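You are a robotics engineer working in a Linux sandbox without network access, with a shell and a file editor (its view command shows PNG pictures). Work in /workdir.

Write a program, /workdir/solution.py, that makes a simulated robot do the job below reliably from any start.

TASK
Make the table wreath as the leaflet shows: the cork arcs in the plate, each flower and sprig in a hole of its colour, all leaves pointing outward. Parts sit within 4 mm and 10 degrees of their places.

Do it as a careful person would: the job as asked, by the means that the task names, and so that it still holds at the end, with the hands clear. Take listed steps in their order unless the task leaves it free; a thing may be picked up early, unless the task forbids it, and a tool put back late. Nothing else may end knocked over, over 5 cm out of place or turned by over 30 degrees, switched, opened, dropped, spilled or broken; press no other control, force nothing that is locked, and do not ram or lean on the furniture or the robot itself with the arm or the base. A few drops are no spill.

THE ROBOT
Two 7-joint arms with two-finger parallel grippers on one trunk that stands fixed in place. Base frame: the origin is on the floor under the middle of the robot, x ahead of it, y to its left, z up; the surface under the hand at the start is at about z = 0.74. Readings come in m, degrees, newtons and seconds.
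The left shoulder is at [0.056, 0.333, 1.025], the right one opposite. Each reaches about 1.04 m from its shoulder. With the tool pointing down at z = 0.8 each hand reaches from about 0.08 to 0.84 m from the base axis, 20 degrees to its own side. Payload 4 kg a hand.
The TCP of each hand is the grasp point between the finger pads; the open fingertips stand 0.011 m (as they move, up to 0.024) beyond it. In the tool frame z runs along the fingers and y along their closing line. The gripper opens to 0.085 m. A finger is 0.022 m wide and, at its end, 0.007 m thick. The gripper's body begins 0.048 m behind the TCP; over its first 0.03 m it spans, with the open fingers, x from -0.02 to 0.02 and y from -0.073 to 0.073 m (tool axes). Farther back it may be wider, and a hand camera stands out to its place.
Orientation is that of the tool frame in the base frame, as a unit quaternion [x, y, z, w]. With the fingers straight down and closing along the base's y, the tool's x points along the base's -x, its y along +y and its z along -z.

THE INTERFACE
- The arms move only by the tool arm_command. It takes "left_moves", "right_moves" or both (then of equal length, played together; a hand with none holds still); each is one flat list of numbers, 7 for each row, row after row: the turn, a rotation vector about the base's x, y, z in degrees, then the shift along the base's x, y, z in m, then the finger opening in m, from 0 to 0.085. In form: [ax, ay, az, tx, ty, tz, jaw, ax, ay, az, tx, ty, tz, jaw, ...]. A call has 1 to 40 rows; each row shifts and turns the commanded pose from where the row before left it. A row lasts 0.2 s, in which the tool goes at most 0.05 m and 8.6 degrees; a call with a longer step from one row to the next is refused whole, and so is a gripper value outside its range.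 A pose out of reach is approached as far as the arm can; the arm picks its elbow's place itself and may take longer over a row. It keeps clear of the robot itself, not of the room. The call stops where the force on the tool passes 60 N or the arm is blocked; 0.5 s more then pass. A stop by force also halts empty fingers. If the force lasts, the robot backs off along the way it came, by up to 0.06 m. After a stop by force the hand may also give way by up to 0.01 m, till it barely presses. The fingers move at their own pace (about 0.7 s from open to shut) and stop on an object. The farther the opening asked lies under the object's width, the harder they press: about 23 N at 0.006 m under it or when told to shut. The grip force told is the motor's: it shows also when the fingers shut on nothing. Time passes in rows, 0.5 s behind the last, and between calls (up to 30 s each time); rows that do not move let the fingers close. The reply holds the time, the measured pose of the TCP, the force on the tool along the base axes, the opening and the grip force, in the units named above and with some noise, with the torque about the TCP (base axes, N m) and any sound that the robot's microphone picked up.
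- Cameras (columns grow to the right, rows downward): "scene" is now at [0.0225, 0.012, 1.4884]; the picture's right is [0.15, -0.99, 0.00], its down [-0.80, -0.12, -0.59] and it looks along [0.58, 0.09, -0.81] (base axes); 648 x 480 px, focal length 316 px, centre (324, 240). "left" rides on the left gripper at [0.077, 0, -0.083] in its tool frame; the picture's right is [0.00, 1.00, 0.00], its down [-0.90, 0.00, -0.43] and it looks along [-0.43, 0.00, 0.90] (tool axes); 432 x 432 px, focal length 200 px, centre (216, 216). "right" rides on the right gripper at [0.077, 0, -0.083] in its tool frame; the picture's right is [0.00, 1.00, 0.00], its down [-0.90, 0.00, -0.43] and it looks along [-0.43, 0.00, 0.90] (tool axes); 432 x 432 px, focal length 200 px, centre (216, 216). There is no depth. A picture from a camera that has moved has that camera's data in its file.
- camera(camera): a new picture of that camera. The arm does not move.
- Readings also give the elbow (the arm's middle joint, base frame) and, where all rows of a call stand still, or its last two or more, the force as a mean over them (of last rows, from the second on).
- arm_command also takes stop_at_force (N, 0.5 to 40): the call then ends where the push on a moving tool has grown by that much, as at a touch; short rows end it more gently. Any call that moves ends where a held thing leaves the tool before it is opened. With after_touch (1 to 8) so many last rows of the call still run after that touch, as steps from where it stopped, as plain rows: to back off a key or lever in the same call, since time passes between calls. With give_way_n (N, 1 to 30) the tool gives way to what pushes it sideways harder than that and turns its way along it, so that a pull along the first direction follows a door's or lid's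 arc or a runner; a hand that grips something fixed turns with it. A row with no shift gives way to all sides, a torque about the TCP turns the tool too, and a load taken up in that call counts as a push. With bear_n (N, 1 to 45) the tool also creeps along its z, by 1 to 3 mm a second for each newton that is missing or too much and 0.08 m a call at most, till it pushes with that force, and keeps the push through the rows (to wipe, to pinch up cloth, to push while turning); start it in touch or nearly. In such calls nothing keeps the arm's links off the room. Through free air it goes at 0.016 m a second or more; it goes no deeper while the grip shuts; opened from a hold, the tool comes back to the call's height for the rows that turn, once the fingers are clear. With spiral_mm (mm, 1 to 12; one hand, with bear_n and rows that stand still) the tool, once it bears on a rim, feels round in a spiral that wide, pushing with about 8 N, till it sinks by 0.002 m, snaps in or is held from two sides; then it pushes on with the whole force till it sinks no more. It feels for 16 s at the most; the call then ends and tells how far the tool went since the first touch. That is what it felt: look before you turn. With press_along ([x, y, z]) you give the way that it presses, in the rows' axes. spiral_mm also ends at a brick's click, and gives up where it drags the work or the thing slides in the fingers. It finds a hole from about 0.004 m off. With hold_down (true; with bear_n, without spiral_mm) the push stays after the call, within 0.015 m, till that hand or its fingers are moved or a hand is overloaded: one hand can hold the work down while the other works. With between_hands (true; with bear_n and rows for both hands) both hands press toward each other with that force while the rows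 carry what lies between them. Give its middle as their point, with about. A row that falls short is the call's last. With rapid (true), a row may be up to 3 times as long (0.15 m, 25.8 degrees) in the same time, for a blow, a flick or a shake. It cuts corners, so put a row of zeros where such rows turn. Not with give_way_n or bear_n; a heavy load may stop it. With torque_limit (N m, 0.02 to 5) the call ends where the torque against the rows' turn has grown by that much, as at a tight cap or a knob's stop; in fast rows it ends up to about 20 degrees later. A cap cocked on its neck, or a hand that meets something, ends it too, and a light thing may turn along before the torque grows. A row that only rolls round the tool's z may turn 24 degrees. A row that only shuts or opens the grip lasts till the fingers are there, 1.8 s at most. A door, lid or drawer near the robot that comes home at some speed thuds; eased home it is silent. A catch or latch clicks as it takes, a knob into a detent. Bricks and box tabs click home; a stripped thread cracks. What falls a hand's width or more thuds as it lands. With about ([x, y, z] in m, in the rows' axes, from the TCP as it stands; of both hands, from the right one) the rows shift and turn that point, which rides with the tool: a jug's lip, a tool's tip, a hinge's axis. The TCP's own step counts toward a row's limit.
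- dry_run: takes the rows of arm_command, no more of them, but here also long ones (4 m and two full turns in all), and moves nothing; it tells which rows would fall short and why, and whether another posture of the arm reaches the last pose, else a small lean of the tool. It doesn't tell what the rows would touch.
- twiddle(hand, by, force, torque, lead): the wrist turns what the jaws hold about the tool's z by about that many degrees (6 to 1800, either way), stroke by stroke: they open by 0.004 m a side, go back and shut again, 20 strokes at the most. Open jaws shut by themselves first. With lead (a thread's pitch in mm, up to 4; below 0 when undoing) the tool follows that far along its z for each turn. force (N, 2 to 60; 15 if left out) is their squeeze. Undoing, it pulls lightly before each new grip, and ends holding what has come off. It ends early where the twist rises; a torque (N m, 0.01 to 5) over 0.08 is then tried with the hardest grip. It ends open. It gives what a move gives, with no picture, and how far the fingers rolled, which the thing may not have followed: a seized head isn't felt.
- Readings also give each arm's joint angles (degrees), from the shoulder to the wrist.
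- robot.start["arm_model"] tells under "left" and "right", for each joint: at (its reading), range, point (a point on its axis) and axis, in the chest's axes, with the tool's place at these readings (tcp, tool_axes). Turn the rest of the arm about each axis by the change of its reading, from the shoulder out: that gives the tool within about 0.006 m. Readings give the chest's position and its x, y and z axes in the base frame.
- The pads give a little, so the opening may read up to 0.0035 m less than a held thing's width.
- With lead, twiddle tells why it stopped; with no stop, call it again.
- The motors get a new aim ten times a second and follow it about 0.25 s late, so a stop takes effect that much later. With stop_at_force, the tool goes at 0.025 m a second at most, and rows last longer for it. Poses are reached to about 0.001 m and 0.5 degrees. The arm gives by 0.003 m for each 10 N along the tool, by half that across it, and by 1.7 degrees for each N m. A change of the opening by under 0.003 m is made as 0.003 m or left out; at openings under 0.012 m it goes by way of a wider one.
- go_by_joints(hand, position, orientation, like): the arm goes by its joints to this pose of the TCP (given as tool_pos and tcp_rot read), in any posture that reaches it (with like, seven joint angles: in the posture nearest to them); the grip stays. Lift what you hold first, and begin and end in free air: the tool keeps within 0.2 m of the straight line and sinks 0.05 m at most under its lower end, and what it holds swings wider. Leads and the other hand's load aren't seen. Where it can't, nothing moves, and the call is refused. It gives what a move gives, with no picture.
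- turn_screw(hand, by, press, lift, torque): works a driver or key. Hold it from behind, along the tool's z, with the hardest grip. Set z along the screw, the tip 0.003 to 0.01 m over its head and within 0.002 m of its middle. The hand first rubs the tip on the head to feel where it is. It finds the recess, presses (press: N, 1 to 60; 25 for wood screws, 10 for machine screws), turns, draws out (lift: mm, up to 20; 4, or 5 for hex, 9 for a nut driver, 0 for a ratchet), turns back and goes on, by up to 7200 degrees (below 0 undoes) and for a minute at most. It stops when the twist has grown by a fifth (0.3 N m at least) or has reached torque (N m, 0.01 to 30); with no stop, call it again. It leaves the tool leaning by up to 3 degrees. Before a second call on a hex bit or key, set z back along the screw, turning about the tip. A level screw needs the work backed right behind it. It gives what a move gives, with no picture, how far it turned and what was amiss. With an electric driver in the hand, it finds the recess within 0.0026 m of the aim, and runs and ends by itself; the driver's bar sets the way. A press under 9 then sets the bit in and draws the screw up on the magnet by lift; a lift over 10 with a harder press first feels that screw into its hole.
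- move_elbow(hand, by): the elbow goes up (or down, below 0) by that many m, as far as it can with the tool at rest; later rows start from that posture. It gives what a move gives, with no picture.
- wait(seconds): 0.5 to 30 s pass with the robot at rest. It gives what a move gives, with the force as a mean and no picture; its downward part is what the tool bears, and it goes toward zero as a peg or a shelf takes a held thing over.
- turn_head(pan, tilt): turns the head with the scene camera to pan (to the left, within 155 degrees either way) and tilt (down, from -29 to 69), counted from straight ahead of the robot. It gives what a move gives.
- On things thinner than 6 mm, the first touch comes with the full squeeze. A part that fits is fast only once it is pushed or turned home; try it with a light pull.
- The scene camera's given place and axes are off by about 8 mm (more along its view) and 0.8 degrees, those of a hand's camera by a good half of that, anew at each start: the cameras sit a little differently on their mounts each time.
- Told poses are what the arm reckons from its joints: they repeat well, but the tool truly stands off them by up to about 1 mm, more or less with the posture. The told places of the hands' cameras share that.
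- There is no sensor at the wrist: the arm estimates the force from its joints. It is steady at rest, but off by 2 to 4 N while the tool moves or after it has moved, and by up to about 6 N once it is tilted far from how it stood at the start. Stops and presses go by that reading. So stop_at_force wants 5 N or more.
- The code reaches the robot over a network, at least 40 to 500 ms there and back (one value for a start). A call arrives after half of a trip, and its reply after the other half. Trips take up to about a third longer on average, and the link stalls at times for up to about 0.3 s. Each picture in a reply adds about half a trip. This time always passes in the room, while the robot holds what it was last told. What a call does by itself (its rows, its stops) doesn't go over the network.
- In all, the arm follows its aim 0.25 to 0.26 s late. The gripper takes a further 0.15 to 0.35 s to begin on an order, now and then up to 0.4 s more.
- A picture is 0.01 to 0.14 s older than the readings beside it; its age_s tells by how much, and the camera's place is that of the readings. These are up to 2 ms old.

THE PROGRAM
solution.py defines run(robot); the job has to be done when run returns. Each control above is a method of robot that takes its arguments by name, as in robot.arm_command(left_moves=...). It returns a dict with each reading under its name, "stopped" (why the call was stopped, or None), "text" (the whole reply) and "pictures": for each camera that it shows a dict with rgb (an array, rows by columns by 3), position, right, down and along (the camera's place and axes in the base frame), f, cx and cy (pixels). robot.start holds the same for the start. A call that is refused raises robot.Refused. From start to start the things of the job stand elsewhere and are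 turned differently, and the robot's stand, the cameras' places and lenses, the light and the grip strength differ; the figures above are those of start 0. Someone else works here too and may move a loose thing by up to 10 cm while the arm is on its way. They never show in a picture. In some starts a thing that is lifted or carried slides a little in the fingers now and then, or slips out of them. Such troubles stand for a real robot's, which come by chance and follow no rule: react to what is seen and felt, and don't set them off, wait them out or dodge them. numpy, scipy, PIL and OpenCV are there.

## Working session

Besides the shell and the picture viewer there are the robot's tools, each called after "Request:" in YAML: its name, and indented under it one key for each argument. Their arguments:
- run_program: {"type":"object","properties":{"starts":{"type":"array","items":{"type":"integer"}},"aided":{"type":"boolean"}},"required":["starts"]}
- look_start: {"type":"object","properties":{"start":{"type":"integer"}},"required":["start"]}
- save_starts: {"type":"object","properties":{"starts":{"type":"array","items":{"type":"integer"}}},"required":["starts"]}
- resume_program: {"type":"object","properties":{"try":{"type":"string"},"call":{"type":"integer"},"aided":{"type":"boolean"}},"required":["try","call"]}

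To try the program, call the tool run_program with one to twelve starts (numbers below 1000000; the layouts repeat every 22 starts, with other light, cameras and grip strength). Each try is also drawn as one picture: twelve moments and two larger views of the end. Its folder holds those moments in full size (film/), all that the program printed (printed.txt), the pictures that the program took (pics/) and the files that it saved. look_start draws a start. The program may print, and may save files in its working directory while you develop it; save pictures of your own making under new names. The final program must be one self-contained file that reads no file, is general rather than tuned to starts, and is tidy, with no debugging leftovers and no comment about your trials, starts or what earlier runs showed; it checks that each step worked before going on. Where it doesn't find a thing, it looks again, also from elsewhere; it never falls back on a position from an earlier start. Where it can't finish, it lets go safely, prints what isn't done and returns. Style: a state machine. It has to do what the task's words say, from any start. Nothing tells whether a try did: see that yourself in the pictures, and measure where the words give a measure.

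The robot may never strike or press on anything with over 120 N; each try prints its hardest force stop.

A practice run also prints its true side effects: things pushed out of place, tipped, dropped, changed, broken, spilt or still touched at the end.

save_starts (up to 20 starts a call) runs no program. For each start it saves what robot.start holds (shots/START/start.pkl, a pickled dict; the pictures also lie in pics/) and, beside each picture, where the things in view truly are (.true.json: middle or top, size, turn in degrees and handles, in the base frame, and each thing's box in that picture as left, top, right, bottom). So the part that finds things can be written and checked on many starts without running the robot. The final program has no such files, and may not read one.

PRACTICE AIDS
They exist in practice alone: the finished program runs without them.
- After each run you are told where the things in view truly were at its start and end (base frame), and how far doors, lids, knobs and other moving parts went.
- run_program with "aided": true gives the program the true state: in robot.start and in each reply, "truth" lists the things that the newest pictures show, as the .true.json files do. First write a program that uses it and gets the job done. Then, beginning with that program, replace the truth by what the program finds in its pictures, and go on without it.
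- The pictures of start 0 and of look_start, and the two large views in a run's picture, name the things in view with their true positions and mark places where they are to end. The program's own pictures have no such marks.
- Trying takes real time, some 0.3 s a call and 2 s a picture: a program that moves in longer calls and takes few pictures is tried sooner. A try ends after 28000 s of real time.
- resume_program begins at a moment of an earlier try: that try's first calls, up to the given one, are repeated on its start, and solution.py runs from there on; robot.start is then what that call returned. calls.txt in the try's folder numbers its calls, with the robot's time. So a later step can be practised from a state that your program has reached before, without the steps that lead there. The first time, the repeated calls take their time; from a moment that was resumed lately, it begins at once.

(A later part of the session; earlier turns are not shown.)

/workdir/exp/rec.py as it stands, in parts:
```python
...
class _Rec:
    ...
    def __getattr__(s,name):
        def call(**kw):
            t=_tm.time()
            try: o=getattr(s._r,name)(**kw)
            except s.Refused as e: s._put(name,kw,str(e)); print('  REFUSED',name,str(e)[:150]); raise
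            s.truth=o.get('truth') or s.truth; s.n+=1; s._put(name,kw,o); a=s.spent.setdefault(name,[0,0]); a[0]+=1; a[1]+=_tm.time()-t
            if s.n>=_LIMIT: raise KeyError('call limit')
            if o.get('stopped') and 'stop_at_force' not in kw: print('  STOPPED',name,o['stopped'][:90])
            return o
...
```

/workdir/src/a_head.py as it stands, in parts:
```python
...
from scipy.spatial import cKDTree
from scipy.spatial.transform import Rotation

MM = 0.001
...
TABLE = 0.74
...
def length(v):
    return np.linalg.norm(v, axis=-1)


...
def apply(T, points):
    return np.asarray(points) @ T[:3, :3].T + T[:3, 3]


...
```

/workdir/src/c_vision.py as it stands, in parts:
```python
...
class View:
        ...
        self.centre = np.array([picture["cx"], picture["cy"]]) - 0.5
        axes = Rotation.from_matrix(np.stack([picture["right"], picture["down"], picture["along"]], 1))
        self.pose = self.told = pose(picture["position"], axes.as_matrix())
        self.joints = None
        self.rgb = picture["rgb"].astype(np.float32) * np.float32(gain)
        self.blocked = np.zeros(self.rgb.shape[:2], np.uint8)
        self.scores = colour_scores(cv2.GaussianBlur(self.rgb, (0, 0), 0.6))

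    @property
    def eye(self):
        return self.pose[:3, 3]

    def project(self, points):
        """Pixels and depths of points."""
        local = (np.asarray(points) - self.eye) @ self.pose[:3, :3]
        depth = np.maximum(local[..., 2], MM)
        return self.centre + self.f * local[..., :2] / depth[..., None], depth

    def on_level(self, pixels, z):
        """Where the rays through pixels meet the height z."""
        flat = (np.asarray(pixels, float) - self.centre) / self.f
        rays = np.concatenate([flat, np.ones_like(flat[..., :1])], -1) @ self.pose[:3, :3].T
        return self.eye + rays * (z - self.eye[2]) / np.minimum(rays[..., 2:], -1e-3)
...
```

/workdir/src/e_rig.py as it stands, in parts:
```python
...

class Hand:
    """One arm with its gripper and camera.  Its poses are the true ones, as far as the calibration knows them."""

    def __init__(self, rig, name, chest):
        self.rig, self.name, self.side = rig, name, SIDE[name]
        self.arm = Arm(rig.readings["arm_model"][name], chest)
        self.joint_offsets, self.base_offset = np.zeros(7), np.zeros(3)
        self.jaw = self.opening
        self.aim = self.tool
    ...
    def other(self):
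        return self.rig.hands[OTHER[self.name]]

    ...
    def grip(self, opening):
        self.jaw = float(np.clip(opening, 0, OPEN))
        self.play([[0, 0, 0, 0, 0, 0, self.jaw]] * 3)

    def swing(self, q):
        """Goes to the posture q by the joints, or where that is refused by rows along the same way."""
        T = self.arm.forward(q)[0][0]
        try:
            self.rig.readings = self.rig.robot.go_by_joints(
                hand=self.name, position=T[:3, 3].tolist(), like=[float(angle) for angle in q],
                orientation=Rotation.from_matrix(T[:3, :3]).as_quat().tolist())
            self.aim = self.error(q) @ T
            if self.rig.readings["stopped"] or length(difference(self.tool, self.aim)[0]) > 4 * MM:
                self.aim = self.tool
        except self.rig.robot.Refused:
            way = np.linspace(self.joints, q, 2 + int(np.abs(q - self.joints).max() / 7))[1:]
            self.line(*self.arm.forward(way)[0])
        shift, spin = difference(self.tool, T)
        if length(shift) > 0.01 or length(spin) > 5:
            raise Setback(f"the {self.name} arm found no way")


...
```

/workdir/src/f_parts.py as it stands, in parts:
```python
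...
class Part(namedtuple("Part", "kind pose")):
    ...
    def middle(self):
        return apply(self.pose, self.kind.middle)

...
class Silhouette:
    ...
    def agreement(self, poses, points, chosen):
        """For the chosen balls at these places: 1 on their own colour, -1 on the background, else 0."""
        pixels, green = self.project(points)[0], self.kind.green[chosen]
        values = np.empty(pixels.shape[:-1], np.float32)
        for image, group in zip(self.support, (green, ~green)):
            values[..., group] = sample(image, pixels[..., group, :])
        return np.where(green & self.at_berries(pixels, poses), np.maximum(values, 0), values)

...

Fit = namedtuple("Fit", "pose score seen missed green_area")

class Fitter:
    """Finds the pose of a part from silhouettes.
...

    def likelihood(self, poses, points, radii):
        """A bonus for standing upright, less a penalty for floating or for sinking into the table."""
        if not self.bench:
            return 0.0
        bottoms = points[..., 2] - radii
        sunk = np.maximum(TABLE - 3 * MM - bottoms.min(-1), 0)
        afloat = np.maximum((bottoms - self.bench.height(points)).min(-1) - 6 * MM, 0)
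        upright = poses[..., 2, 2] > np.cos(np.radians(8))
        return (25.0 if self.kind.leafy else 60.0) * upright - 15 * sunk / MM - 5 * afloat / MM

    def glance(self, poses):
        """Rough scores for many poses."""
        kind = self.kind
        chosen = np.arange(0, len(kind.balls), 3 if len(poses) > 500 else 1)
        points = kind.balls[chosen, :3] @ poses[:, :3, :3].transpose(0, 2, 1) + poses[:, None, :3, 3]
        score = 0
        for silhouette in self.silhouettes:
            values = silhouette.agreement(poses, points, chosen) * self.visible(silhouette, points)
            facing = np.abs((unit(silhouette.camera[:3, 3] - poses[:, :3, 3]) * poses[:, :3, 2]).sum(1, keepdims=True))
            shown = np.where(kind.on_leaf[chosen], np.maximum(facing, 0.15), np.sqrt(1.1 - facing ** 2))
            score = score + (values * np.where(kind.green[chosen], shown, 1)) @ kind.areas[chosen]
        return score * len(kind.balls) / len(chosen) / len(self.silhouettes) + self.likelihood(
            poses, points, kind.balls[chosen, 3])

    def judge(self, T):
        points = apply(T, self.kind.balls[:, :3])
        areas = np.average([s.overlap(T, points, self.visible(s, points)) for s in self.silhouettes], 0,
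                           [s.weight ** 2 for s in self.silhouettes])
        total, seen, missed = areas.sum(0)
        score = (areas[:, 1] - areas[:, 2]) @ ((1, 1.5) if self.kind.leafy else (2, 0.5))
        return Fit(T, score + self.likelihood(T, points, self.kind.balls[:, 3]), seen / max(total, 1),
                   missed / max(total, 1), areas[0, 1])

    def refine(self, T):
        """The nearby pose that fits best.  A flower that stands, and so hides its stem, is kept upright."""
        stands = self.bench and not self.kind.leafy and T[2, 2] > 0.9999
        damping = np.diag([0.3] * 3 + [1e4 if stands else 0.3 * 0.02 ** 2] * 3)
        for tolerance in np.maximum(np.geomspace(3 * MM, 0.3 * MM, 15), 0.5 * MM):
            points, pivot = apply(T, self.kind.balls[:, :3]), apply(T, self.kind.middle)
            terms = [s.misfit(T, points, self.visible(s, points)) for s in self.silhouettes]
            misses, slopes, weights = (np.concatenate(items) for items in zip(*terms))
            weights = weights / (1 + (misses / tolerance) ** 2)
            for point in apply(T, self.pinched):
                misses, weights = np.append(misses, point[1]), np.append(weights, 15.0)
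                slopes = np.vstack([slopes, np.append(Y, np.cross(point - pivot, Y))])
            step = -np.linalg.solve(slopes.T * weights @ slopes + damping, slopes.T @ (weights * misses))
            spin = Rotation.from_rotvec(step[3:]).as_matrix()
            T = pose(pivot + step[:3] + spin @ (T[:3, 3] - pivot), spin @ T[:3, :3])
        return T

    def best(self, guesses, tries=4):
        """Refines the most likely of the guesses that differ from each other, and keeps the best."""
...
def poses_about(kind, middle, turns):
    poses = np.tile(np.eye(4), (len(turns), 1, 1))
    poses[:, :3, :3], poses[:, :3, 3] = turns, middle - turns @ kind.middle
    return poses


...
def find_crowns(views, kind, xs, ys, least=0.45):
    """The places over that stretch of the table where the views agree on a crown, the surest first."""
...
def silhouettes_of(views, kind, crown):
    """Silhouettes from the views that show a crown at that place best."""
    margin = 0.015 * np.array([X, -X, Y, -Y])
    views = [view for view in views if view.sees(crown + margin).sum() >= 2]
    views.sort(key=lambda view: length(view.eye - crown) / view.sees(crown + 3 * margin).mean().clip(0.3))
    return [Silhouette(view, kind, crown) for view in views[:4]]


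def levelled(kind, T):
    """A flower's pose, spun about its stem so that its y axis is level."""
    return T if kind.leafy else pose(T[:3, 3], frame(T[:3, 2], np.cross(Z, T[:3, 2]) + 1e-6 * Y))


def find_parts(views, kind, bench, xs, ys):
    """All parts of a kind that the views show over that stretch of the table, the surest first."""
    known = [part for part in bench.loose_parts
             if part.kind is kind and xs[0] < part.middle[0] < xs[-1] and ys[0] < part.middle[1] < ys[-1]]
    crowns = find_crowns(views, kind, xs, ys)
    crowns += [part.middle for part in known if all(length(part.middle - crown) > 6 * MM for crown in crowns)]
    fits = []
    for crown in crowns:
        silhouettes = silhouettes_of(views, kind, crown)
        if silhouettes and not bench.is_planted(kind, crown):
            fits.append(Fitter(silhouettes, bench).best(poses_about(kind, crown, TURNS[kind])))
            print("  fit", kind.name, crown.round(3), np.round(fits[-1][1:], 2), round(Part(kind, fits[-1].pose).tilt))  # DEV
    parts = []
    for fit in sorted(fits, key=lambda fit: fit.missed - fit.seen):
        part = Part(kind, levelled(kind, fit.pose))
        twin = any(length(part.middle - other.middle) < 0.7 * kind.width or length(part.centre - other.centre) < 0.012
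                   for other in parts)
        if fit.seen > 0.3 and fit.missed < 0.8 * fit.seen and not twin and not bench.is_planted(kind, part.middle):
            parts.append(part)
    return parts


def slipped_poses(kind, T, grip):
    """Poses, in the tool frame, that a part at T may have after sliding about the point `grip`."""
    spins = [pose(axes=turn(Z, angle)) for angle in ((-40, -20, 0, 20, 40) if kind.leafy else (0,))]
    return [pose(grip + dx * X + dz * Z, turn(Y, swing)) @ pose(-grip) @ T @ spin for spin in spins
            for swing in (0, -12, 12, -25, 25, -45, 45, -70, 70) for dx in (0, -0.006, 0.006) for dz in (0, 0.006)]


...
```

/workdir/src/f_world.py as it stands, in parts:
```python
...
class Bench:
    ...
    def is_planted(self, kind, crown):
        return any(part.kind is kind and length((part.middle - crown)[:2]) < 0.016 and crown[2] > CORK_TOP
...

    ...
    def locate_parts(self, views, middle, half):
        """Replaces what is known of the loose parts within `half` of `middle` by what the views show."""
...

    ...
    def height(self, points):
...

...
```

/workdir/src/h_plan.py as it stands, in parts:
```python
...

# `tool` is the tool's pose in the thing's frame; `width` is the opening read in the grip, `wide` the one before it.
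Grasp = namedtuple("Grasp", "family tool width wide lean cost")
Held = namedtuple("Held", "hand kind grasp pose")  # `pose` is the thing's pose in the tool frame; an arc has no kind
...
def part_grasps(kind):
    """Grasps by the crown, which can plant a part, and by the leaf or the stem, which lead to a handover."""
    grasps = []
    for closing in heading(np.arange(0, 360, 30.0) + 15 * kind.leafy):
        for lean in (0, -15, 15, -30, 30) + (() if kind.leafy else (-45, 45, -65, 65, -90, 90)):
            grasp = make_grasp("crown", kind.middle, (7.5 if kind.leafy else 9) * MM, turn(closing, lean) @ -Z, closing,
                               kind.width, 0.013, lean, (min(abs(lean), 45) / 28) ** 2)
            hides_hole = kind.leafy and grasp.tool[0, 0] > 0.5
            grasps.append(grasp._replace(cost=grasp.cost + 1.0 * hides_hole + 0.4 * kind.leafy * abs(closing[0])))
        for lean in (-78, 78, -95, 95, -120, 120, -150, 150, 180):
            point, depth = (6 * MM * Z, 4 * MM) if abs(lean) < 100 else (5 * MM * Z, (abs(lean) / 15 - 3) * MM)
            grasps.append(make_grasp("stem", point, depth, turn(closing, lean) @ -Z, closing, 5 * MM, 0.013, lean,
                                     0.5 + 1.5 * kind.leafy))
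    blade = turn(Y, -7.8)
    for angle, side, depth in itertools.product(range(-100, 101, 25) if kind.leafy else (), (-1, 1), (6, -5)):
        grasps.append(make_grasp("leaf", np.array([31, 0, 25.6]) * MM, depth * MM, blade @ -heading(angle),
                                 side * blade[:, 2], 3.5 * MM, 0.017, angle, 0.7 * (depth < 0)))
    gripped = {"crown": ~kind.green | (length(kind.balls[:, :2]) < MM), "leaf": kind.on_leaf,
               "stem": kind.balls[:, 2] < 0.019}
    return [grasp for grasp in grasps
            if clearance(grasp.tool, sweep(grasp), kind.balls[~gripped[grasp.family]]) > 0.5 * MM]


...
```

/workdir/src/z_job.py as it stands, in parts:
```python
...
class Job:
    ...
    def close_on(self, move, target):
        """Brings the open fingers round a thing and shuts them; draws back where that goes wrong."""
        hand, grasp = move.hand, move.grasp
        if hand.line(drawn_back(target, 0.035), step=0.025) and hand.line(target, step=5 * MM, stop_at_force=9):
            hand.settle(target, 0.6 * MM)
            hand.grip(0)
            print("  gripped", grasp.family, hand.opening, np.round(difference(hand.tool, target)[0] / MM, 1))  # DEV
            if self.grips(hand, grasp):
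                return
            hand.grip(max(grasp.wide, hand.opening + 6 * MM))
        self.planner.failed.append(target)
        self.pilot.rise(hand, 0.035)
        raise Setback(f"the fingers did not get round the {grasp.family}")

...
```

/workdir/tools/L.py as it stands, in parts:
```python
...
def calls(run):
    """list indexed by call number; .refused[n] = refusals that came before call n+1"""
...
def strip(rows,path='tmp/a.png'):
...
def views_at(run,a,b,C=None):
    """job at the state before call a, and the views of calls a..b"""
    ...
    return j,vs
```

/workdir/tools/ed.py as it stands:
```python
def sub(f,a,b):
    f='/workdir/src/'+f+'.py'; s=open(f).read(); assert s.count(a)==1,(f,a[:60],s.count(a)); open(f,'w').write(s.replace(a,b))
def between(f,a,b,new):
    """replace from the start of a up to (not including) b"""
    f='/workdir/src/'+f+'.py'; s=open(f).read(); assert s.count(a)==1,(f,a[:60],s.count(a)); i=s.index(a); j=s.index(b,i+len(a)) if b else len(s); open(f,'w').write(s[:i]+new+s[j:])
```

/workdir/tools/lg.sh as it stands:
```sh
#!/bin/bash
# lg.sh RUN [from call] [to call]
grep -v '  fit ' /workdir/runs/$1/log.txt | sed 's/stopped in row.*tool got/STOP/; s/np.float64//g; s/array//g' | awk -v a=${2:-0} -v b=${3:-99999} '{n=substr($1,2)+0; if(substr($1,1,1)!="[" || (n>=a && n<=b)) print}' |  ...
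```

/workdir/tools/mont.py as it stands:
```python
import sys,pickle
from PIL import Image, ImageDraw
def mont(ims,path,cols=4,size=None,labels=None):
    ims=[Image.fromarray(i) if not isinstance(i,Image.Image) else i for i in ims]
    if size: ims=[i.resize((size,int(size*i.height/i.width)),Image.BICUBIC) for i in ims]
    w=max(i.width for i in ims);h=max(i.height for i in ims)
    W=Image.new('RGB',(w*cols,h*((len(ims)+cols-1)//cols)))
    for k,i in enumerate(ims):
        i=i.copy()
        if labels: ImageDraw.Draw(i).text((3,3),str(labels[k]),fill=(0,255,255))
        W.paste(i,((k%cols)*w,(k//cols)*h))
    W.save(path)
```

```bash
cd /workdir
cat > tmp/p.py <<'E'
import sys; sys.path.insert(0,'tools')
from ed import *
sub('e_rig','''    @property
    def tool(self):
        readings''','''    @property
    def force(self):
        return self.rig.readings[self.name + "_grasp_force"]

    @property
    def tool(self):
        readings''')
sub('e_rig','''    def swing(self, q):''','''    def squeeze(self, width):
        """Shuts the fingers step by step on something frail of about that width, till they hold it lightly."""
        if self.jaw > width:
            self.grip(width - 2 * MM)
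        while self.force < LIGHT_GRIP and self.jaw > width - 0.012:
            self.grip(self.jaw - max((LIGHT_GRIP + 2 - self.force) / 4.5, 1.0) * MM)

    def swing(self, q):''')
sub('e_rig','''class Hand:''','''LIGHT_GRIP = 10.5  # N


class Hand:''')
sub('z_job','''        return hand.jaw == 0 and max(0.6 * grasp.width, 1.2 * MM) - 1.5 * MM * (grasp.family == "stem") \\
            < hand.opening < grasp.width + 5 * MM
''','''        """Whether the hand holds a thing by that grasp; a light grip that has slackened is made good first."""
        if grasp.light and hand.force < 0.7 * LIGHT_GRIP:
            hand.squeeze(grasp.width)
        return hand.force > 4 and 0.35 * grasp.width < hand.opening < grasp.width + 5 * MM
''')
sub('z_job','''            hand.grip(0)
            print("  gripped", grasp.family, hand.opening,''','''            if grasp.light:
                hand.squeeze(grasp.width)
            else:
                hand.grip(0)
            print("  gripped", grasp.family, hand.opening, hand.force,''')
sub('h_plan','''"family tool width wide lean cost")''','''"family tool width wide lean cost light", defaults=[False])''')
sub('h_plan','''            grasps.append(grasp._replace(cost=grasp.cost + 1.0 * hides_hole + 0.4 * kind.leafy * abs(closing[0])))
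''','''            cost = grasp.cost + 1.0 * hides_hole + 0.4 * kind.leafy * abs(closing[0])
            grasps.append(grasp._replace(cost=cost, light=not kind.leafy))
''')
sub('h_plan','''the one before it.
''','''the one before it;
# a flower's paper head bears only a `light` grip.
''')
E
python3 tmp/p.py; sed -i "s/            if o.get('stopped') and 'stop_at_force' not in kw/            if o.get('heard'): print('HEARD: '+o['heard'])\n&/" exp/rec.py; cat src/f_world.py; sed -n 80,200p tools/L.py; cat tools/shows.py
```

```text
# ---------------------------------------------------------------- what is known about the table

HOLE_DEPTH = 0.0183


class Bench:
    """The things on the table, as last seen.  A hole is named by its quarter of the plate and its number on the arc."""

    def __init__(self):
        self.plate = None
        self.leaflet = np.zeros((0, 4))
        self.racks, self.loose_arcs, self.seated_arcs = [], [], {}
        self.loose_parts, self.planted = [], {}
        self.relief = None

    def slot(self, number):
        """The pose of an arc that sits in that quarter of the plate."""
        return self.plate @ flat_pose((0, 0, 0), 45 + 90 * number)

    def holes(self, kind):
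        return [(slot, k) for slot in self.seated_arcs for k, colour in enumerate(HOLE_COLOURS) if colour == kind.hole]

    def free_holes(self, kind):
        return [hole for hole in self.holes(kind) if hole not in self.planted]

    def mouth(self, hole):
        return apply(self.seated_arcs[hole[0]], HOLES[hole[1]])

    def seat(self, hole):
        """The pose of a part that is home in the hole, with its leaf outward."""
        return flat_pose(self.mouth(hole) - HOLE_DEPTH * Z, bearing(self.mouth(hole) - self.plate[:3, 3]))

    def is_planted(self, kind, crown):
        return any(part.kind is kind and length((part.middle - crown)[:2]) < 0.016 and crown[2] > CORK_TOP
                   for part in self.planted.values())

    def stands_proud(self, hole):
        return self.planted[hole].pose[2, 3] - self.seat(hole)[2, 3] > 3 * MM

    def twist(self, hole):
        """By how much the leaf of the part in the hole is turned from pointing outward."""
        part = self.planted[hole]
        return part.kind.leafy * abs(wrap(bearing(part.pose[:3, 0]) - bearing(self.seat(hole)[:3, 0])))

    def shift_arc(self, slot, by):
        """Follows an arc that has shifted within the play that it has in the plate."""
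        self.seated_arcs[slot] = shifted(self.seated_arcs[slot], by)
        self.planted.update({hole: Part(part.kind, shifted(part.pose, by))
                             for hole, part in self.planted.items() if hole[0] == slot})

    def move_plate(self, plate):
        """Takes the plate's new pose, and moves what is in it along."""
        move = np.eye(4) if self.plate is None else plate @ inverse(self.plate)
        self.plate = plate
        self.seated_arcs = {slot: move @ arc for slot, arc in self.seated_arcs.items()}
        self.planted = {hole: Part(part.kind, move @ part.pose) for hole, part in self.planted.items()}
        self.draw_relief()

    def ring_offsets(self, views):
        """For the empty holes whose rings show: by how much they lie off their places."""
        offsets = {}
        for kind in KINDS:
            for hole in self.free_holes(kind):
                mouth = self.mouth(hole)
                rings = [measure_ring(view, kind.hole, mouth) for view in views if view.sees(mouth)]
                rings = [ring for ring in rings if ring is not None]
                if rings:
                    offsets[hole] = np.median(rings, 0) - mouth
        return offsets

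    def locate_plate(self, views):
        """Finds the plate by its outline, and its turn by the dividers or by the colours round the wreath."""
        guesses = ([] if self.plate is None else [self.plate[:3, 3]]) + [spot_plate(views)]
        middles = (fit_plate_middle(views, guess) for guess in guesses if guess is not None)
        middle = next((middle for middle in middles if middle is not None), None)
        if middle is None:
            raise Setback("the plate is not to be seen")
        before = 0.0 if self.plate is None else bearing(self.plate[:3, 0])
        if not self.seated_arcs:
            yaw = fit_plate_yaw(views, middle)
        else:
            yaw = before if length((middle - self.plate[:3, 3])[:2]) < 4 * MM else self.wreath_yaw(views, middle)
        if yaw is None:
            raise Setback("the plate's turn is not to be seen")
        self.move_plate(flat_pose((*middle[:2], CORK_TOP), before + wrap(yaw - before, 90)))
        offsets = self.ring_offsets(views)
        if len(offsets) >= 2:
            places = np.array([self.mouth(hole) for hole in offsets] + [self.plate[:3, 3]] * 4)
            self.move_plate(fit_flat_pose(places, places + [*offsets.values(), *np.zeros((4, 3))]) @ self.plate)

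    def wreath_yaw(self, views, middle):
        yaws, score = bearing(self.plate[:3, 0]) + np.arange(-45, 45, 0.5), 0
        for kind in (ROSE, BUTTERCUP):
            images = [cv2.GaussianBlur(np.float32(view.scores[kind.colour] > 0), (0, 0), 4) for view in views]
            local = np.array([apply(inverse(self.plate), self.planted[hole].middle if hole in self.planted
                                    else self.mouth(hole)) for hole in self.holes(kind)])
            places = np.array([apply(flat_pose((*middle[:2], CORK_TOP), yaw), local) for yaw in yaws])
            score = score + mosaic(views, images, places)[0].mean(1)
        return yaws[score.argmax()] if score.max() > 0.1 else None

    def locate_arcs(self, views):
        """The loose arcs that the views show."""
        arcs = []
        for view in views:
            for arc in find_arcs(view, TABLE + ARC_HEIGHT):
                if not any(same_arc(arc, known) for known in [*arcs, *self.seated_arcs.values()]):
                    arcs.append(arc)
        return [arc if (refit := refit_arc(views, arc)) is None else refit for arc in arcs]

    def locate_parts(self, views, middle, half):
        """Replaces what is known of the loose parts within `half` of `middle` by what the views show."""
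        xs, ys = (np.arange(middle[k] - half[k] - 0.012, middle[k] + half[k] + 0.012, 4 * MM) for k in (0, 1))
        found = [part for kind in KINDS for part in find_parts(views, kind, self, xs, ys)]
        kept = [part for part in self.loose_parts if (np.abs(part.middle - middle)[:2] > half).any()
                and all(length(part.middle - new.middle) > 0.018 for new in found)]
        self.loose_parts = kept + found

    def draw_relief(self):
        """Maps the heights of the hard things, millimetre by millimetre."""
        origin = np.array([SEARCH_X[0], SEARCH_Y[0]])
        self.relief = np.full(np.round(np.diff([SEARCH_X, SEARCH_Y])[:, 0] / MM).astype(int), TABLE, np.float32)
        bend = heading(np.linspace(-ARC_HALF_ANGLE, ARC_HALF_ANGLE, 16))
        arc = np.concatenate([ARC_OUTER * bend, ARC_INNER * bend[::-1]])
        shapes = [(apply(self.plate, PLATE_RADIUS * heading(np.arange(0, 360, 6.0))), PLATE_TOP)]
        shapes += [(apply(rack.pose, np.append(rack.half, 0) * CORNERS[[0, 2, 6, 4]]), RACK_TOP) for rack in self.racks]
        shapes += [(apply(T, arc), T[2, 3]) for T in [*self.loose_arcs, *self.seated_arcs.values()]]
        for outline, top in shapes:
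            cv2.fillPoly(self.relief, [np.round((outline[:, :2] - origin) / MM)[:, ::-1].astype(np.int32)], float(top))

    def height(self, points):
        cells = np.round((points[..., :2] - (SEARCH_X[0], SEARCH_Y[0])) / MM).astype(int)
        cells = np.clip(cells, 0, np.array(self.relief.shape) - 1)
        return self.relief[cells[..., 0], cells[..., 1]]

    def hides(self, points, eye):
        """Whether a hard thing stands between the points and the eye."""
        rays = (eye - points) / (eye - points)[..., 2:]
        hidden = np.zeros(points.shape[:-1], bool)
        for z in (TABLE + 0.012, TABLE + 0.023, CORK_TOP - MM):
            hidden |= (points[..., 2] < z) & (self.height(points + rays * (z - points[..., 2:])) > z)
        return hidden

    def obstacles(self, near, but=None):
        """Balls for all that stands near a place, but for one part or arc."""
        span = np.sinh(np.linspace(-2, 2, 91)) * 0.042
        tops = level_grid(near[0] + span, near[1] + span, 0.0).reshape(-1, 3)
        tops[:, 2] = self.height(tops)
        if any(arc is but for arc in self.loose_arcs):
            local = apply(inverse(but), tops)
            within = np.abs(length(local[:, :2]) - ARC_MIDDLE[0]) < (ARC_OUTER - ARC_INNER) / 2 + 2 * MM
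            tops = tops[~(within & (local[:, 0] > 0.9 * np.abs(local[:, 1])))]
        balls = [np.pad(tops[tops[:, 2] > TABLE + MM], ((0, 0), (0, 1))), self.leaflet]
        balls += [part.balls + (0, 0, 0, MM) for part in [*self.loose_parts, *self.planted.values()]
                  if part is not but and length(part.middle - near) < 0.2]
        return np.concatenate(balls)
    try:
        with contextlib.redirect_stdout(io.StringIO() if quiet else sys.stdout): j.run()
    except Stop: pass
    return j
def job_from(run,state,upto,hook=None,quiet=True):
    C=calls(run); r=Replay(C,upto); r.n=state; j=_load(f'/workdir/runs/{run}/state_{state:04d}.pkl',r)
    if hook: r.hook=lambda n:hook(j,n)
    import io,contextlib
    try:
        with contextlib.redirect_stdout(io.StringIO() if quiet else sys.stdout): j.run()
    except Stop: pass
    return j
def strip(rows,path='tmp/a.png'):
    rows=[np.hstack(r) for r in rows]; w=max(r.shape[1] for r in rows)
    Image.fromarray(np.vstack([np.pad(r,((0,0),(0,w-r.shape[1]),(0,0))) for r in rows])).save(path)
def V(d):
    v=View.__new__(View); v.__dict__.update(d); return v

def state(run,n):
    fs=sorted(glob.glob(f'/workdir/runs/{run}/state_*.pkl')); f=[f for f in fs if int(f[-8:-4])<=n][-1]; return _load(f),int(f[-8:-4])
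def views_at(run,a,b,C=None):
    """job at the state before call a, and the views of calls a..b"""
    j,k=state(run,a); C=C or calls(run); vs=views_of(C,j.rig,b+1,a)
    for v in vs: v.blank(j.bench.leaflet)
    return j,vs
import sys,glob,numpy as np,cv2
from PIL import Image
run,pat=sys.argv[1:3]; a,b=(map(int,sys.argv[3:5]) if len(sys.argv)>4 else (0,99999))
fs=[f for f in sorted(glob.glob(f'/workdir/runs/{run}/show_*{pat}*.png')) if a<=int(f.split('show_')[1][:4])<=b][:16]
rows=[];cur=[]
for f in fs:
    im=np.array(Image.open(f)); cv2.putText(im,f.split('show_')[1][:-4],(2,12),0,0.45,(255,255,0),1)
    if sum(x.shape[1] for x in cur)+im.shape[1]>1300: rows.append(cur); cur=[]
    cur.append(im)
rows=[np.hstack(r) for r in rows+[cur] if r][:9]; w=max(r.shape[1] for r in rows)
Image.fromarray(np.vstack([np.pad(r,((0,2),(0,w-r.shape[1]),(0,0))) for r in rows])).save('/workdir/tmp/a.png')
```

```bash
cd /workdir; W=150 tools/lg.sh 014_start5 273 292 | grep -v 'File\|^  ' ; cat > tmp/t1.py <<'E'
import sys; sys.path.insert(0,'tools')
from L import *
C=calls('014_start5')
j,vs=views_at('014_start5',274,292,C)
for p in j.bench.loose_parts:
    if p.kind is SPRIG: print(p.middle.round(3),round(p.tilt))
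print([v.n for v in vs])
strip([[cv2.resize(v.rgb.clip(0,255).astype(np.uint8),(400,400)) for v in vs[k:k+3]] for k in (0,3)])
E
python3 tmp/t1.py
```

```text
[273 t593 r412]   examine (1, 0) sprig [0.72 0.02] [-3.6 -1.4  0.5] -0.5 5.6 
[273 t593 r412] fetch_part
[278 t604 r428] fetch_part: no way to take the sprig
[278 t604 r428] fetch_part
[283 t618 r447]   pick right stem 150 9.7 access [3.] [ -7.  30. -42. 122.  58.  46.  -7.]
[286 t634 r453]   part sprig [ 0.47   -0.2688  0.7634] 152 [569.59   0.62   0.16 796.19] [ 2.7 -0.1  3.7] [ 0.3 -3.  -6.3]
[286 t634 r454] fetch_part: the sprig does not lie as it seemed to
[286 t634 r454] fetch_part
[291 t644 r461] fetch_part: the sprig is not where it was
[291 t644 r461] fetch_part
[ 0.256 -0.293  0.75 ] 79
[ 0.391 -0.318  0.747] 80
[ 0.492 -0.304  0.748] 80
[ 0.49  -0.291  0.769] 29
[ 0.274 -0.273  0.794] 102
[ 0.457 -0.25   0.784] 1
[ 0.462 -0.245  0.796] 72
[ 0.451 -0.238  0.751] 151
[276, 278, 280, 283, 286, 289, 291]
```

View /workdir/tmp/a.png

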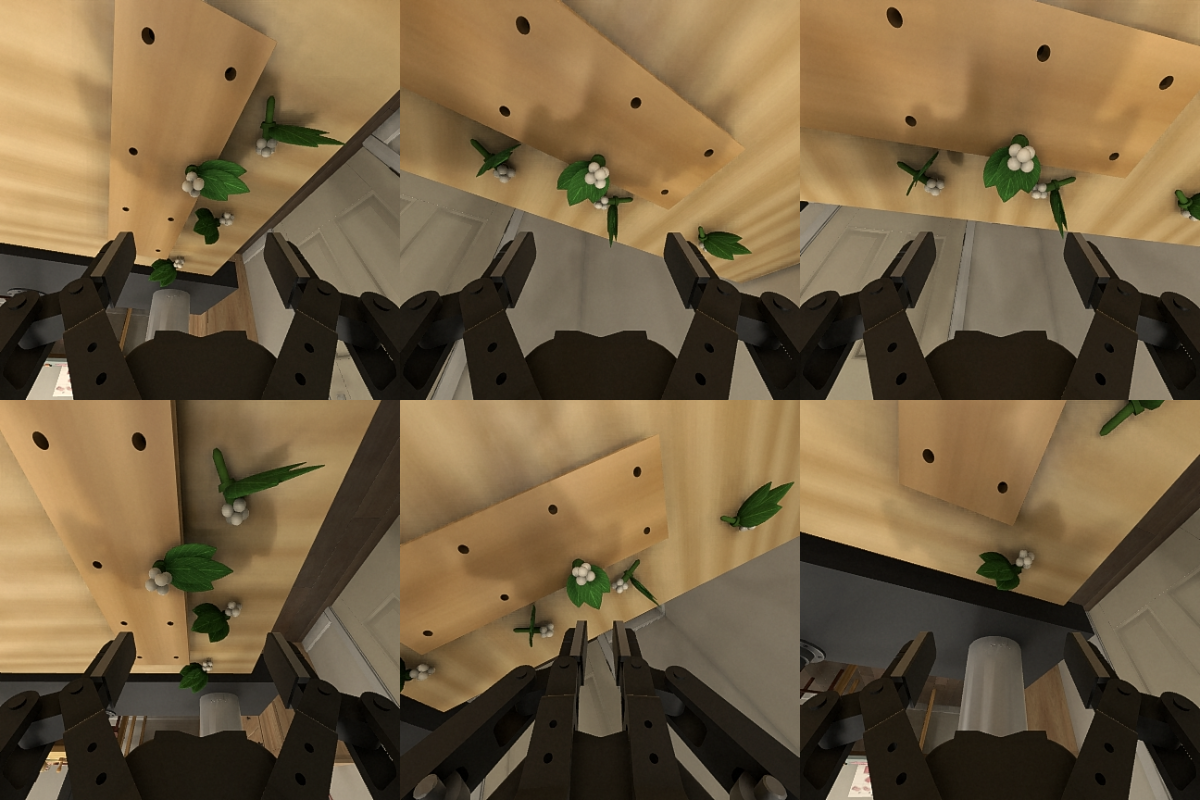

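```bash
cd /workdir; cat > tmp/p.py <<'E'
import sys; sys.path.insert(0,'tools')
from ed import *
sub('f_parts','''    def refine(self, T):
        """The nearby pose''','''    def own_share(self, T, others):
        """The share of what speaks for the pose T that the balls of other parts do not account for."""
        points, own, total = apply(T, self.kind.balls[:, :3]), 0.0, 1e-6
        for silhouette in self.silhouettes:
            support = np.maximum(silhouette.agreement(T, points, slice(None)), 0) * self.kind.areas
            theirs, local = silhouette.project(others[:, :3])
            gaps = cdist(silhouette.project(points)[0], theirs) - (others[:, 3] + 3 * MM) * silhouette.f / local[:, 2]
            own += support[gaps.min(1, initial=1) > 0].sum()
            total += support.sum()
        return own / total

    def refine(self, T):
        """The nearby pose''')
sub('a_head','from scipy.spatial.transform','from scipy.spatial.distance import cdist\nfrom scipy.spatial.transform')
between('f_parts','def find_parts(','def slipped_poses','''def find_parts(views, kind, bench, xs, ys):
    """All parts of a kind that the views show over that stretch of the table, the surest first."""
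    crowns, beyond = find_crowns(views, kind, xs, ys), []
    for part in (part for part in bench.loose_parts if part.kind is kind):
        if not (xs[0] < part.middle[0] < xs[-1] and ys[0] < part.middle[1] < ys[-1]):
            beyond.append(part)
        elif all(length(part.middle - crown) > 6 * MM for crown in crowns):
            crowns.append(part.middle)
    fits = []
    for crown in crowns:
        silhouettes = silhouettes_of(views, kind, crown)
        if silhouettes and not bench.is_planted(kind, crown):
            fitter = Fitter(silhouettes, bench)
            fits.append((fitter.best(poses_about(kind, crown, TURNS[kind])), fitter))
    parts = []
    for fit, fitter in sorted(fits, key=lambda pair: pair[0].missed - pair[0].seen):
        part = Part(kind, levelled(kind, fit.pose))
        others = [other.balls for other in [*parts, *beyond, *bench.planted.values()]
                  if length(other.middle - part.middle) < 0.15]
        share = fitter.own_share(fit.pose, np.concatenate([np.zeros((0, 4)), *others]))
        print("  fit", kind.name, part.middle.round(3), np.round(fit[1:], 2), round(part.tilt), "own", round(share, 2), "afloat", round(bench.afloat(part) / MM))  # DEV
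        if fit.seen > 0.3 and fit.missed < 0.8 * fit.seen and share > 0.5 and bench.afloat(part) < 0.01:
            parts.append(part)
    return parts


''')
sub('f_world','''    def stands_proud(''','''    def afloat(self, part):
        """How far a loose part would be over anything that could bear it."""
        balls = part.balls
        on_wreath = bool(self.planted) and length((part.centre - self.plate[:3, 3])[:2]) < PLATE_RADIUS + 0.02
        return (balls[:, 2] - balls[:, 3] - self.height(balls[:, :3])).min() - 0.03 * on_wreath

    def stands_proud(''')
E
python3 tmp/p.py; cat > tmp/t2.py <<'E'
import sys; sys.path.insert(0,'tools')
from L import *
run=sys.argv[1]; C=calls(run)
for a,b in eval(sys.argv[2]):
    j,vs=views_at(run,a,b,C); vs=[v for v in vs if v.camera!='scene']; bench=j.bench
    print(a,b,len(vs),'planted',len(bench.planted))
    if len(vs)>6: bench.locate_parts(vs,np.array([np.mean(SEARCH_X), bench.plate[1, 3], TABLE]), (0.4, 0.59))
    else:
        w=min([p for p in bench.loose_parts if p.kind is SPRIG],key=lambda p:sum(length(v.project(p.centre)[0]-(216,180)) for v in vs))
        bench.locate_parts(vs,w.middle,(0.05,0.05))
    print([sum(p.kind is k for p in bench.loose_parts) for k in KINDS])
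E
python3 tmp/t2.py 014_start5 "[(274,278),(279,283),(306,338),(541,571)]" | cut -c1-130
```

```text
274 278 2 planted 3
  fit sprig [ 0.449 -0.239  0.755] [318.19   0.82   0.12 388.68] 98 own 1.0 afloat -28
  fit sprig [ 0.459 -0.251  0.787] [1293.88    0.73    0.05 1125.39] 4 own 0.49 afloat -17
  fit sprig [ 0.459 -0.247  0.79 ] [1037.72    0.65    0.1  1031.76] 4 own 0.48 afloat -14
  fit sprig [ 0.473 -0.282  0.768] [686.56   0.64   0.13 910.24] 63 own 0.46 afloat -31
  fit sprig [ 0.488 -0.291  0.763] [466.5    0.6    0.24 806.37] 148 own 0.45 afloat -15
  fit sprig [ 0.488 -0.293  0.763] [443.21   0.6    0.25 768.53] 136 own 0.52 afloat 2
  fit sprig [ 0.457 -0.241  0.798] [379.31   0.5    0.27 817.22] 14 own 0.01 afloat -6
  fit sprig [ 0.509 -0.273  0.802] [-183.58    0.39    0.44  496.55] 85 own 0.02 afloat 3
[6, 4, 4]
279 283 2 planted 3
  fit sprig [ 0.443 -0.245  0.751] [727.96   0.84   0.08 801.75] 131 own 1.0 afloat -24
  fit sprig [ 0.458 -0.251  0.787] [1371.82    0.75    0.05 1214.26] 5 own 0.37 afloat -17
  fit sprig [ 0.492 -0.305  0.75 ] [636.63   0.72   0.09 567.38] 78 own 1.0 afloat -1
  fit sprig [ 0.462 -0.255  0.789] [1083.67    0.68    0.1  1140.22] 12 own 0.34 afloat -14
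  fit sprig [ 0.47  -0.269  0.763] [631.09   0.67   0.15 734.27] 152 own 0.39 afloat -10
  fit sprig [ 0.477 -0.284  0.774] [654.91   0.61   0.17 912.83] 40 own 0.32 afloat -19
  fit sprig [ 0.457 -0.246  0.791] [791.93   0.6    0.2  961.28] 6 own 0.26 afloat -13
  fit sprig [ 0.478 -0.283  0.753] [ 660.38    0.62    0.23 1097.1 ] 167 own 0.27 afloat 1
  fit sprig [ 0.487 -0.29   0.766] [474.02   0.6    0.25 910.22] 48 own 0.37 afloat -18
  fit sprig [ 0.513 -0.295  0.811] [-214.74    0.37    0.42  407.91] 90 own 0.06 afloat 27
[5, 4, 4]
306 338 14 planted 3
  fit sprig [ 0.46  -0.251  0.779] [1406.42    0.77    0.02 1104.07] 4 own 1.0 afloat -25
  fit sprig [ 0.458 -0.25   0.784] [1741.29    0.75    0.01 1383.86] 2 own 0.0 afloat -20
  fit sprig [ 0.461 -0.251  0.785] [1523.93    0.72    0.03 1289.8 ] 10 own 0.0 afloat -19
  fit sprig [ 0.477 -0.126  0.75 ] [871.95   0.69   0.05 767.38] 79 own 1.0 afloat -1
  fit sprig [ 0.454 -0.244  0.775] [ 960.15    0.71    0.13 1143.64] 16 own 0.0 afloat -28
  fit sprig [ 0.484 -0.293  0.761] [ 821.25    0.68    0.15 1107.09] 143 own 0.05 afloat -20
  fit sprig [0.468 0.229 0.786] [ 931.34    0.66    0.15 1170.  ] 25 own 0.01 afloat -44
  fit sprig [ 0.253 -0.295  0.749] [921.21   0.56   0.05 872.11] 77 own 1.0 afloat -2
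  fit sprig [ 0.489 -0.297  0.766] [704.89   0.66   0.18 868.6 ] 45 own 0.12 afloat -8
  fit sprig [0.402 0.245 0.782] [546.65   0.57   0.1  645.19] 12 own 0.0 afloat -59
  fit sprig [ 0.491 -0.298  0.763] [658.52   0.63   0.21 979.46] 30 own 0.19 afloat -13
  fit sprig [ 0.491 -0.297  0.763] [679.8    0.61   0.22 907.75] 124 own 0.17 afloat -4
  fit sprig [ 0.258 -0.291  0.76 ] [632.9    0.48   0.16 814.56] 81 own 0.0 afloat 1
  fit sprig [ 0.48  -0.105  0.784] [256.74   0.35   0.15 506.1 ] 55 own 0.0 afloat -7
  fit rose [0.391 0.334 0.779] [709.19   0.86   0.01   0.  ] 0 own 1.0 afloat 1
  fit rose [0.299 0.353 0.778] [633.2    0.82   0.02   0.  ] 0 own 1.0 afloat 0
  fit rose [0.248 0.504 0.779] [492.77   0.75   0.03   0.  ] 0 own 1.0 afloat 1
  fit rose [0.596 0.555 0.78 ] [568.85   0.67   0.02   0.  ] 0 own 1.0 afloat 2
  fit rose [0.596 0.555 0.781] [567.76   0.67   0.02   0.  ] 0 own 0.0 afloat 2
  fit rose [0.595 0.552 0.784] [552.45   0.68   0.04   0.  ] 0 own 0.0 afloat 6
  fit rose [0.24  0.506 0.77 ] [365.51   0.68   0.09   0.  ] 128 own 0.0 afloat 12
  fit rose [0.601 0.561 0.77 ] [371.69   0.59   0.04   0.  ] 133 own 0.0 afloat 13
  fit buttercup [0.384 0.506 0.78 ] [483.42   0.71   0.     0.  ] 7 own 1.0 afloat -21
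  fit buttercup [0.602 0.448 0.773] [484.04   0.71   0.     0.  ] 0 own 1.0 afloat -3
  fit buttercup [0.442 0.58  0.774] [461.53   0.71   0.01   0.  ] 0 own 1.0 afloat -2
  fit buttercup [0.254 0.577 0.775] [387.19   0.72   0.04   0.  ] 0 own 1.0 afloat -2
  fit buttercup [0.261 0.576 0.779] [383.55   0.5    0.03   7.66] 7 own 0.0 afloat 3
  fit buttercup [0.25  0.581 0.763] [290.97   0.51   0.05   9.69] 112 own 0.0 afloat 7
[3, 4, 4]
541 571 14 planted 7
  fit sprig [ 0.675 -0.308  0.748] [933.38   0.71   0.04 917.2 ] 78 own 1.0 afloat -2
  fit sprig [0.435 0.017 0.761] [809.62   0.72   0.09 915.17] 101 own 0.01 afloat -45
  fit sprig [0.303 0.087 0.753] [744.18   0.68   0.11 888.01] 154 own 0.0 afloat -52
  fit sprig [0.366 0.042 0.786] [862.74   0.62   0.08 874.8 ] 44 own 0.09 afloat -50
  fit sprig [0.313 0.102 0.774] [638.11   0.62   0.12 681.06] 109 own 0.0 afloat -38
  fit rose [0.391 0.333 0.779] [694.09   0.86   0.01   0.  ] 0 own 1.0 afloat 1
  fit rose [0.299 0.353 0.778] [637.36   0.82   0.02   0.  ] 0 own 1.0 afloat 0
  fit rose [0.597 0.556 0.777] [677.33   0.79   0.01   4.69] 0 own 1.0 afloat -1
  fit rose [0.597 0.556 0.777] [677.46   0.79   0.01   4.76] 0 own 0.0 afloat -1
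  fit rose [0.596 0.552 0.781] [665.08   0.79   0.04   3.44] 7 own 0.0 afloat 3
  fit rose [0.295 0.354 0.772] [485.82   0.78   0.05   0.  ] 138 own 0.0 afloat 16
  fit rose [0.248 0.503 0.78 ] [486.31   0.75   0.03   0.  ] 0 own 1.0 afloat 1
  fit rose [0.245 0.504 0.776] [390.52   0.69   0.07   0.  ] 58 own 0.0 afloat 14
  fit rose [0.235 0.508 0.766] [347.62   0.64   0.13   0.  ] 113 own 0.0 afloat 6
  fit rose [0.601 0.578 0.756] [382.6    0.57   0.1    0.  ] 132 own 0.0 afloat -2
  fit rose [0.272 0.497 0.802] [97.52  0.5   0.2   0.  ] 26 own 0.0 afloat 28
  fit buttercup [0.384 0.505 0.781] [489.9    0.76   0.01   0.  ] 0 own 1.0 afloat -21
  fit buttercup [0.442 0.58  0.775] [490.24   0.76   0.01   2.9 ] 0 own 1.0 afloat -1
  fit buttercup [0.443 0.579 0.775] [489.88   0.76   0.01   2.79] 0 own 0.0 afloat -1
  fit buttercup [0.255 0.577 0.775] [421.76   0.74   0.02   0.  ] 0 own 1.0 afloat -2
  fit buttercup [0.44  0.583 0.769] [376.36   0.73   0.02   0.  ] 138 own 0.0 afloat 13
  fit buttercup [0.254 0.577 0.775] [399.12   0.72   0.03   0.  ] 0 own 0.0 afloat -2
  fit buttercup [0.601 0.447 0.775] [472.34   0.68   0.01   0.  ] 0 own 1.0 afloat -2
  fit buttercup [0.375 0.51  0.766] [341.59   0.68   0.03   0.  ] 130 own 0.0 afloat -15
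  fit buttercup [0.262 0.572 0.784] [367.02   0.68   0.05   0.  ] 0 own 0.0 afloat 7
  fit buttercup [0.244 0.584 0.762] [320.75   0.64   0.08   0.  ] 141 own 0.0 afloat 7
  fit buttercup [0.603 0.454 0.763] [317.11   0.6    0.05   0.  ] 143 own 0.0 afloat 8
[1, 4, 4]
```

```bash
cd /workdir; cat > tmp/p.py <<'E'
import sys; sys.path.insert(0,'tools')
from ed import *
between('f_parts','    def likelihood(','    def glance(','''    def likelihood(self, poses, points, chosen=slice(None)):
        """A bonus for standing upright, less a penalty for floating or for sinking into something hard."""
        if not self.bench:
            return 0.0
        sunk, afloat = self.bench.footing(poses, points, self.kind.balls[chosen])
        upright = poses[..., 2, 2] > np.cos(np.radians(8))
        return (25.0 if self.kind.leafy else 60.0) * upright - 15 * sunk / MM - 5 * afloat / MM

''')
sub('f_parts','''self.likelihood(
            poses, points, kind.balls[chosen, 3])''','''self.likelihood(poses, points, chosen)''')
sub('f_parts','''        return Fit(T, score + self.likelihood(T, points, self.kind.balls[:, 3]), seen / max(total, 1),
                   missed / max(total, 1), areas[0, 1])''','''        return Fit(T, score + self.likelihood(T, points), seen / max(total, 1), missed / max(total, 1))''')
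sub('f_parts','"pose score seen missed green_area"','"pose score seen missed"')
between('f_world','    def afloat(','    def stands_proud','')
sub('f_world','''    def height(self, points):
        cells = np.round((points[..., :2] - (SEARCH_X[0], SEARCH_Y[0])) / MM).astype(int)
        cells = np.clip(cells, 0, np.array(self.relief.shape) - 1)
        return self.relief[cells[..., 0], cells[..., 1]]
''','''    def height(self, points, sure=False):
        """The height of what is hard under the points; where it has to be `sure`, edges are not counted."""
        cells = np.round((points[..., :2] - (SEARCH_X[0], SEARCH_Y[0])) / MM).astype(int)
        cells = np.clip(cells, 0, np.array(self.relief.shape) - 1)
        return (self.sure_relief if sure else self.relief)[cells[..., 0], cells[..., 1]]

    def footing(self, poses, points, balls):
        """For parts with their balls at these points: how far they are sunk in, and how far they are afloat."""
        bottoms = points[..., 2] - balls[:, 3]
        in_hole = (poses[..., 2, 2:3] > 0.9) & (balls[:, 2] < HOLE_DEPTH + MM)
        sunk = (np.where(in_hole, TABLE, self.height(points, sure=True)) - bottoms).max(-1)
        afloat = (bottoms - self.height(points)).min(-1)
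        return np.maximum(sunk - 3 * MM, 0), np.maximum(afloat - 6 * MM, 0)
''')
sub('f_world','''astype(np.int32)], float(top))
''','''astype(np.int32)], float(top))
        self.sure_relief = cv2.erode(self.relief, np.ones((9, 9), np.uint8))
''')
sub('f_world','self.relief = None','self.relief = self.sure_relief = None')
between('f_parts','    parts = []\n    for fit, fitter','def slipped_poses','''    parts = []
    for fit, fitter in sorted(fits, key=lambda pair: -pair[0].score * max(pair[0].seen - pair[0].missed, 0) ** 3):
        part = Part(kind, levelled(kind, fit.pose))
        others = [other.balls for other in [*parts, *beyond, *bench.planted.values()]
                  if length(other.middle - part.middle) < 0.15]
        share = fitter.own_share(fit.pose, np.concatenate([np.zeros((0, 4)), *others]))
        sunk, afloat = bench.footing(part.pose, part.balls[:, :3], kind.balls)
        on_wreath = length((part.centre - bench.plate[:3, 3])[:2]) < PLATE_RADIUS + 0.02
        print("  fit", kind.name, part.middle.round(3), np.round(fit[1:], 2), round(part.tilt), "own", round(share, 2), "sunk", round(sunk / MM), "afloat", round(afloat / MM))  # DEV
        if fit.seen > max(0.3, 1.25 * fit.missed) and share > 0.5 and sunk < 0.01 and afloat < 0.005 + 0.03 * on_wreath:
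            parts.append(part)
    return parts


''')
E
python3 tmp/p.py; cat exp/state.py | head -30; sed -i 's/bench=j.bench$/bench=j.bench; bench.draw_relief()/' tmp/t2.py; python3 tmp/t2.py 014_start5 "[(274,278),(279,283),(306,338),(541,571)]" | cut -c1-130 | grep -v 'own 0.[0-2]'
```

```text
import pickle as _pk
def _dump(job,path):
    G=globals(); robot=job.rig.robot
    class P(_pk.Pickler):
        def persistent_id(s,o):
            if o is robot: return ('robot',0)
            if isinstance(o,Kind): return ('kind',o.name)
            if isinstance(o,View) or o is job.bench.relief and o is not None: return ('none',0)
            if isinstance(o,type) and G.get(o.__name__) is o and o.__module__==Job.__module__: return ('cls',o.__name__)
            if isinstance(o,dict) and o is job.rig.readings and o.get('pictures'): return ('dict',_pk.dumps({k:v for k,v in o.items() if k!='pictures'}).hex())
    with open(path,'wb') as f: P(f).dump(job)
def _load(path,robot=None):
    G=globals()
    class U(_pk.Unpickler):
        def persistent_load(s,p):
            return robot if p[0]=='robot' else {k.name:k for k in KINDS}[p[1]] if p[0]=='kind' else None if p[0]=='none' else G[p[1]] if p[0]=='cls' else _pk.loads(bytes.fromhex(p[1]))
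    job=U(open(path,'rb')).load()
    if job.bench.plate is not None: job.bench.draw_relief()
    job.planner.tables={}
    return job
def draw(view,parts,near,half=0.06,size=240,carrier=np.eye(4)):
    c,d=view.project(apply(carrier,near)); r=half*view.f/d; k=size/2/r
    im=cv2.warpAffine(view.rgb.clip(0,255).astype(np.uint8),np.array([[k,0,size/2-k*c[0]],[0,k,size/2-k*c[1]]]),(size,size),flags=cv2.INTER_CUBIC)
    for p in parts:
        b=moved_balls(carrier,p.balls); px,dd=view.project(b[:,:3])
        for grp,col in ((p.kind.green,(0,255,255)),(~p.kind.green,(255,0,255))):
            m=np.zeros((size,size),np.uint8)
            for u,z,rr in zip(px[grp],dd[grp],b[grp,3]): cv2.circle(m,tuple(np.round(((u-c)*k+size/2)*16).astype(int).tolist()),int(rr*view.f/z*k*16),1,-1,shift=4)
            cv2.drawContours(im,cv2.findContours(m,cv2.RETR_EXTERNAL,cv2.CHAIN_APPROX_NONE)[0],-1,col,1)
    return im
274 278 2 planted 3
  fit sprig [ 0.459 -0.251  0.787] [1293.88    0.73    0.05] 4 own 0.94 sunk 0 afloat 0
[6, 4, 4]
279 283 2 planted 3
  fit sprig [ 0.458 -0.251  0.787] [1371.82    0.75    0.05] 5 own 1.0 sunk 0 afloat 0
  fit sprig [ 0.492 -0.305  0.75 ] [636.63   0.72   0.09] 78 own 1.0 sunk 0 afloat 0
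[5, 4, 4]
306 338 14 planted 3
  fit sprig [ 0.458 -0.25   0.784] [1741.29    0.75    0.01] 2 own 1.0 sunk 0 afloat 0
  fit sprig [ 0.477 -0.126  0.75 ] [871.95   0.69   0.05] 79 own 1.0 sunk 0 afloat 0
  fit sprig [ 0.253 -0.295  0.749] [921.21   0.56   0.05] 77 own 1.0 sunk 0 afloat 0
  fit rose [0.391 0.334 0.779] [709.19   0.86   0.01] 0 own 1.0 sunk 0 afloat 0
  fit rose [0.299 0.353 0.778] [633.2    0.82   0.02] 0 own 1.0 sunk 0 afloat 0
  fit rose [0.248 0.504 0.779] [492.77   0.75   0.03] 0 own 1.0 sunk 0 afloat 0
  fit rose [0.596 0.555 0.78 ] [568.85   0.67   0.02] 0 own 1.0 sunk 0 afloat 0
  fit buttercup [0.602 0.448 0.773] [484.04   0.71   0.  ] 0 own 1.0 sunk 0 afloat 0
  fit buttercup [0.384 0.506 0.78 ] [461.19   0.71   0.  ] 7 own 1.0 sunk 1 afloat 0
  fit buttercup [0.442 0.58  0.774] [461.53   0.71   0.01] 0 own 1.0 sunk 0 afloat 0
  fit buttercup [0.254 0.577 0.775] [387.19   0.72   0.04] 0 own 1.0 sunk 0 afloat 0
[3, 4, 4]
541 571 14 planted 7
  fit sprig [ 0.675 -0.308  0.748] [933.38   0.71   0.04] 78 own 1.0 sunk 0 afloat 0
  fit rose [0.391 0.333 0.779] [694.09   0.86   0.01] 0 own 1.0 sunk 0 afloat 0
  fit rose [0.299 0.353 0.778] [637.36   0.82   0.02] 0 own 1.0 sunk 0 afloat 0
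  fit rose [0.597 0.556 0.777] [677.33   0.79   0.01] 0 own 1.0 sunk 0 afloat 0
  fit rose [0.248 0.503 0.78 ] [486.31   0.75   0.03] 0 own 1.0 sunk 0 afloat 0
  fit buttercup [0.442 0.58  0.775] [490.24   0.76   0.01] 0 own 1.0 sunk 0 afloat 0
  fit buttercup [0.384 0.505 0.781] [473.92   0.76   0.01] 0 own 1.0 sunk 1 afloat 0
  fit buttercup [0.255 0.577 0.775] [421.76   0.74   0.02] 0 own 1.0 sunk 0 afloat 0
  fit buttercup [0.601 0.447 0.775] [472.34   0.68   0.01] 0 own 1.0 sunk 0 afloat 0
[1, 4, 4]
```

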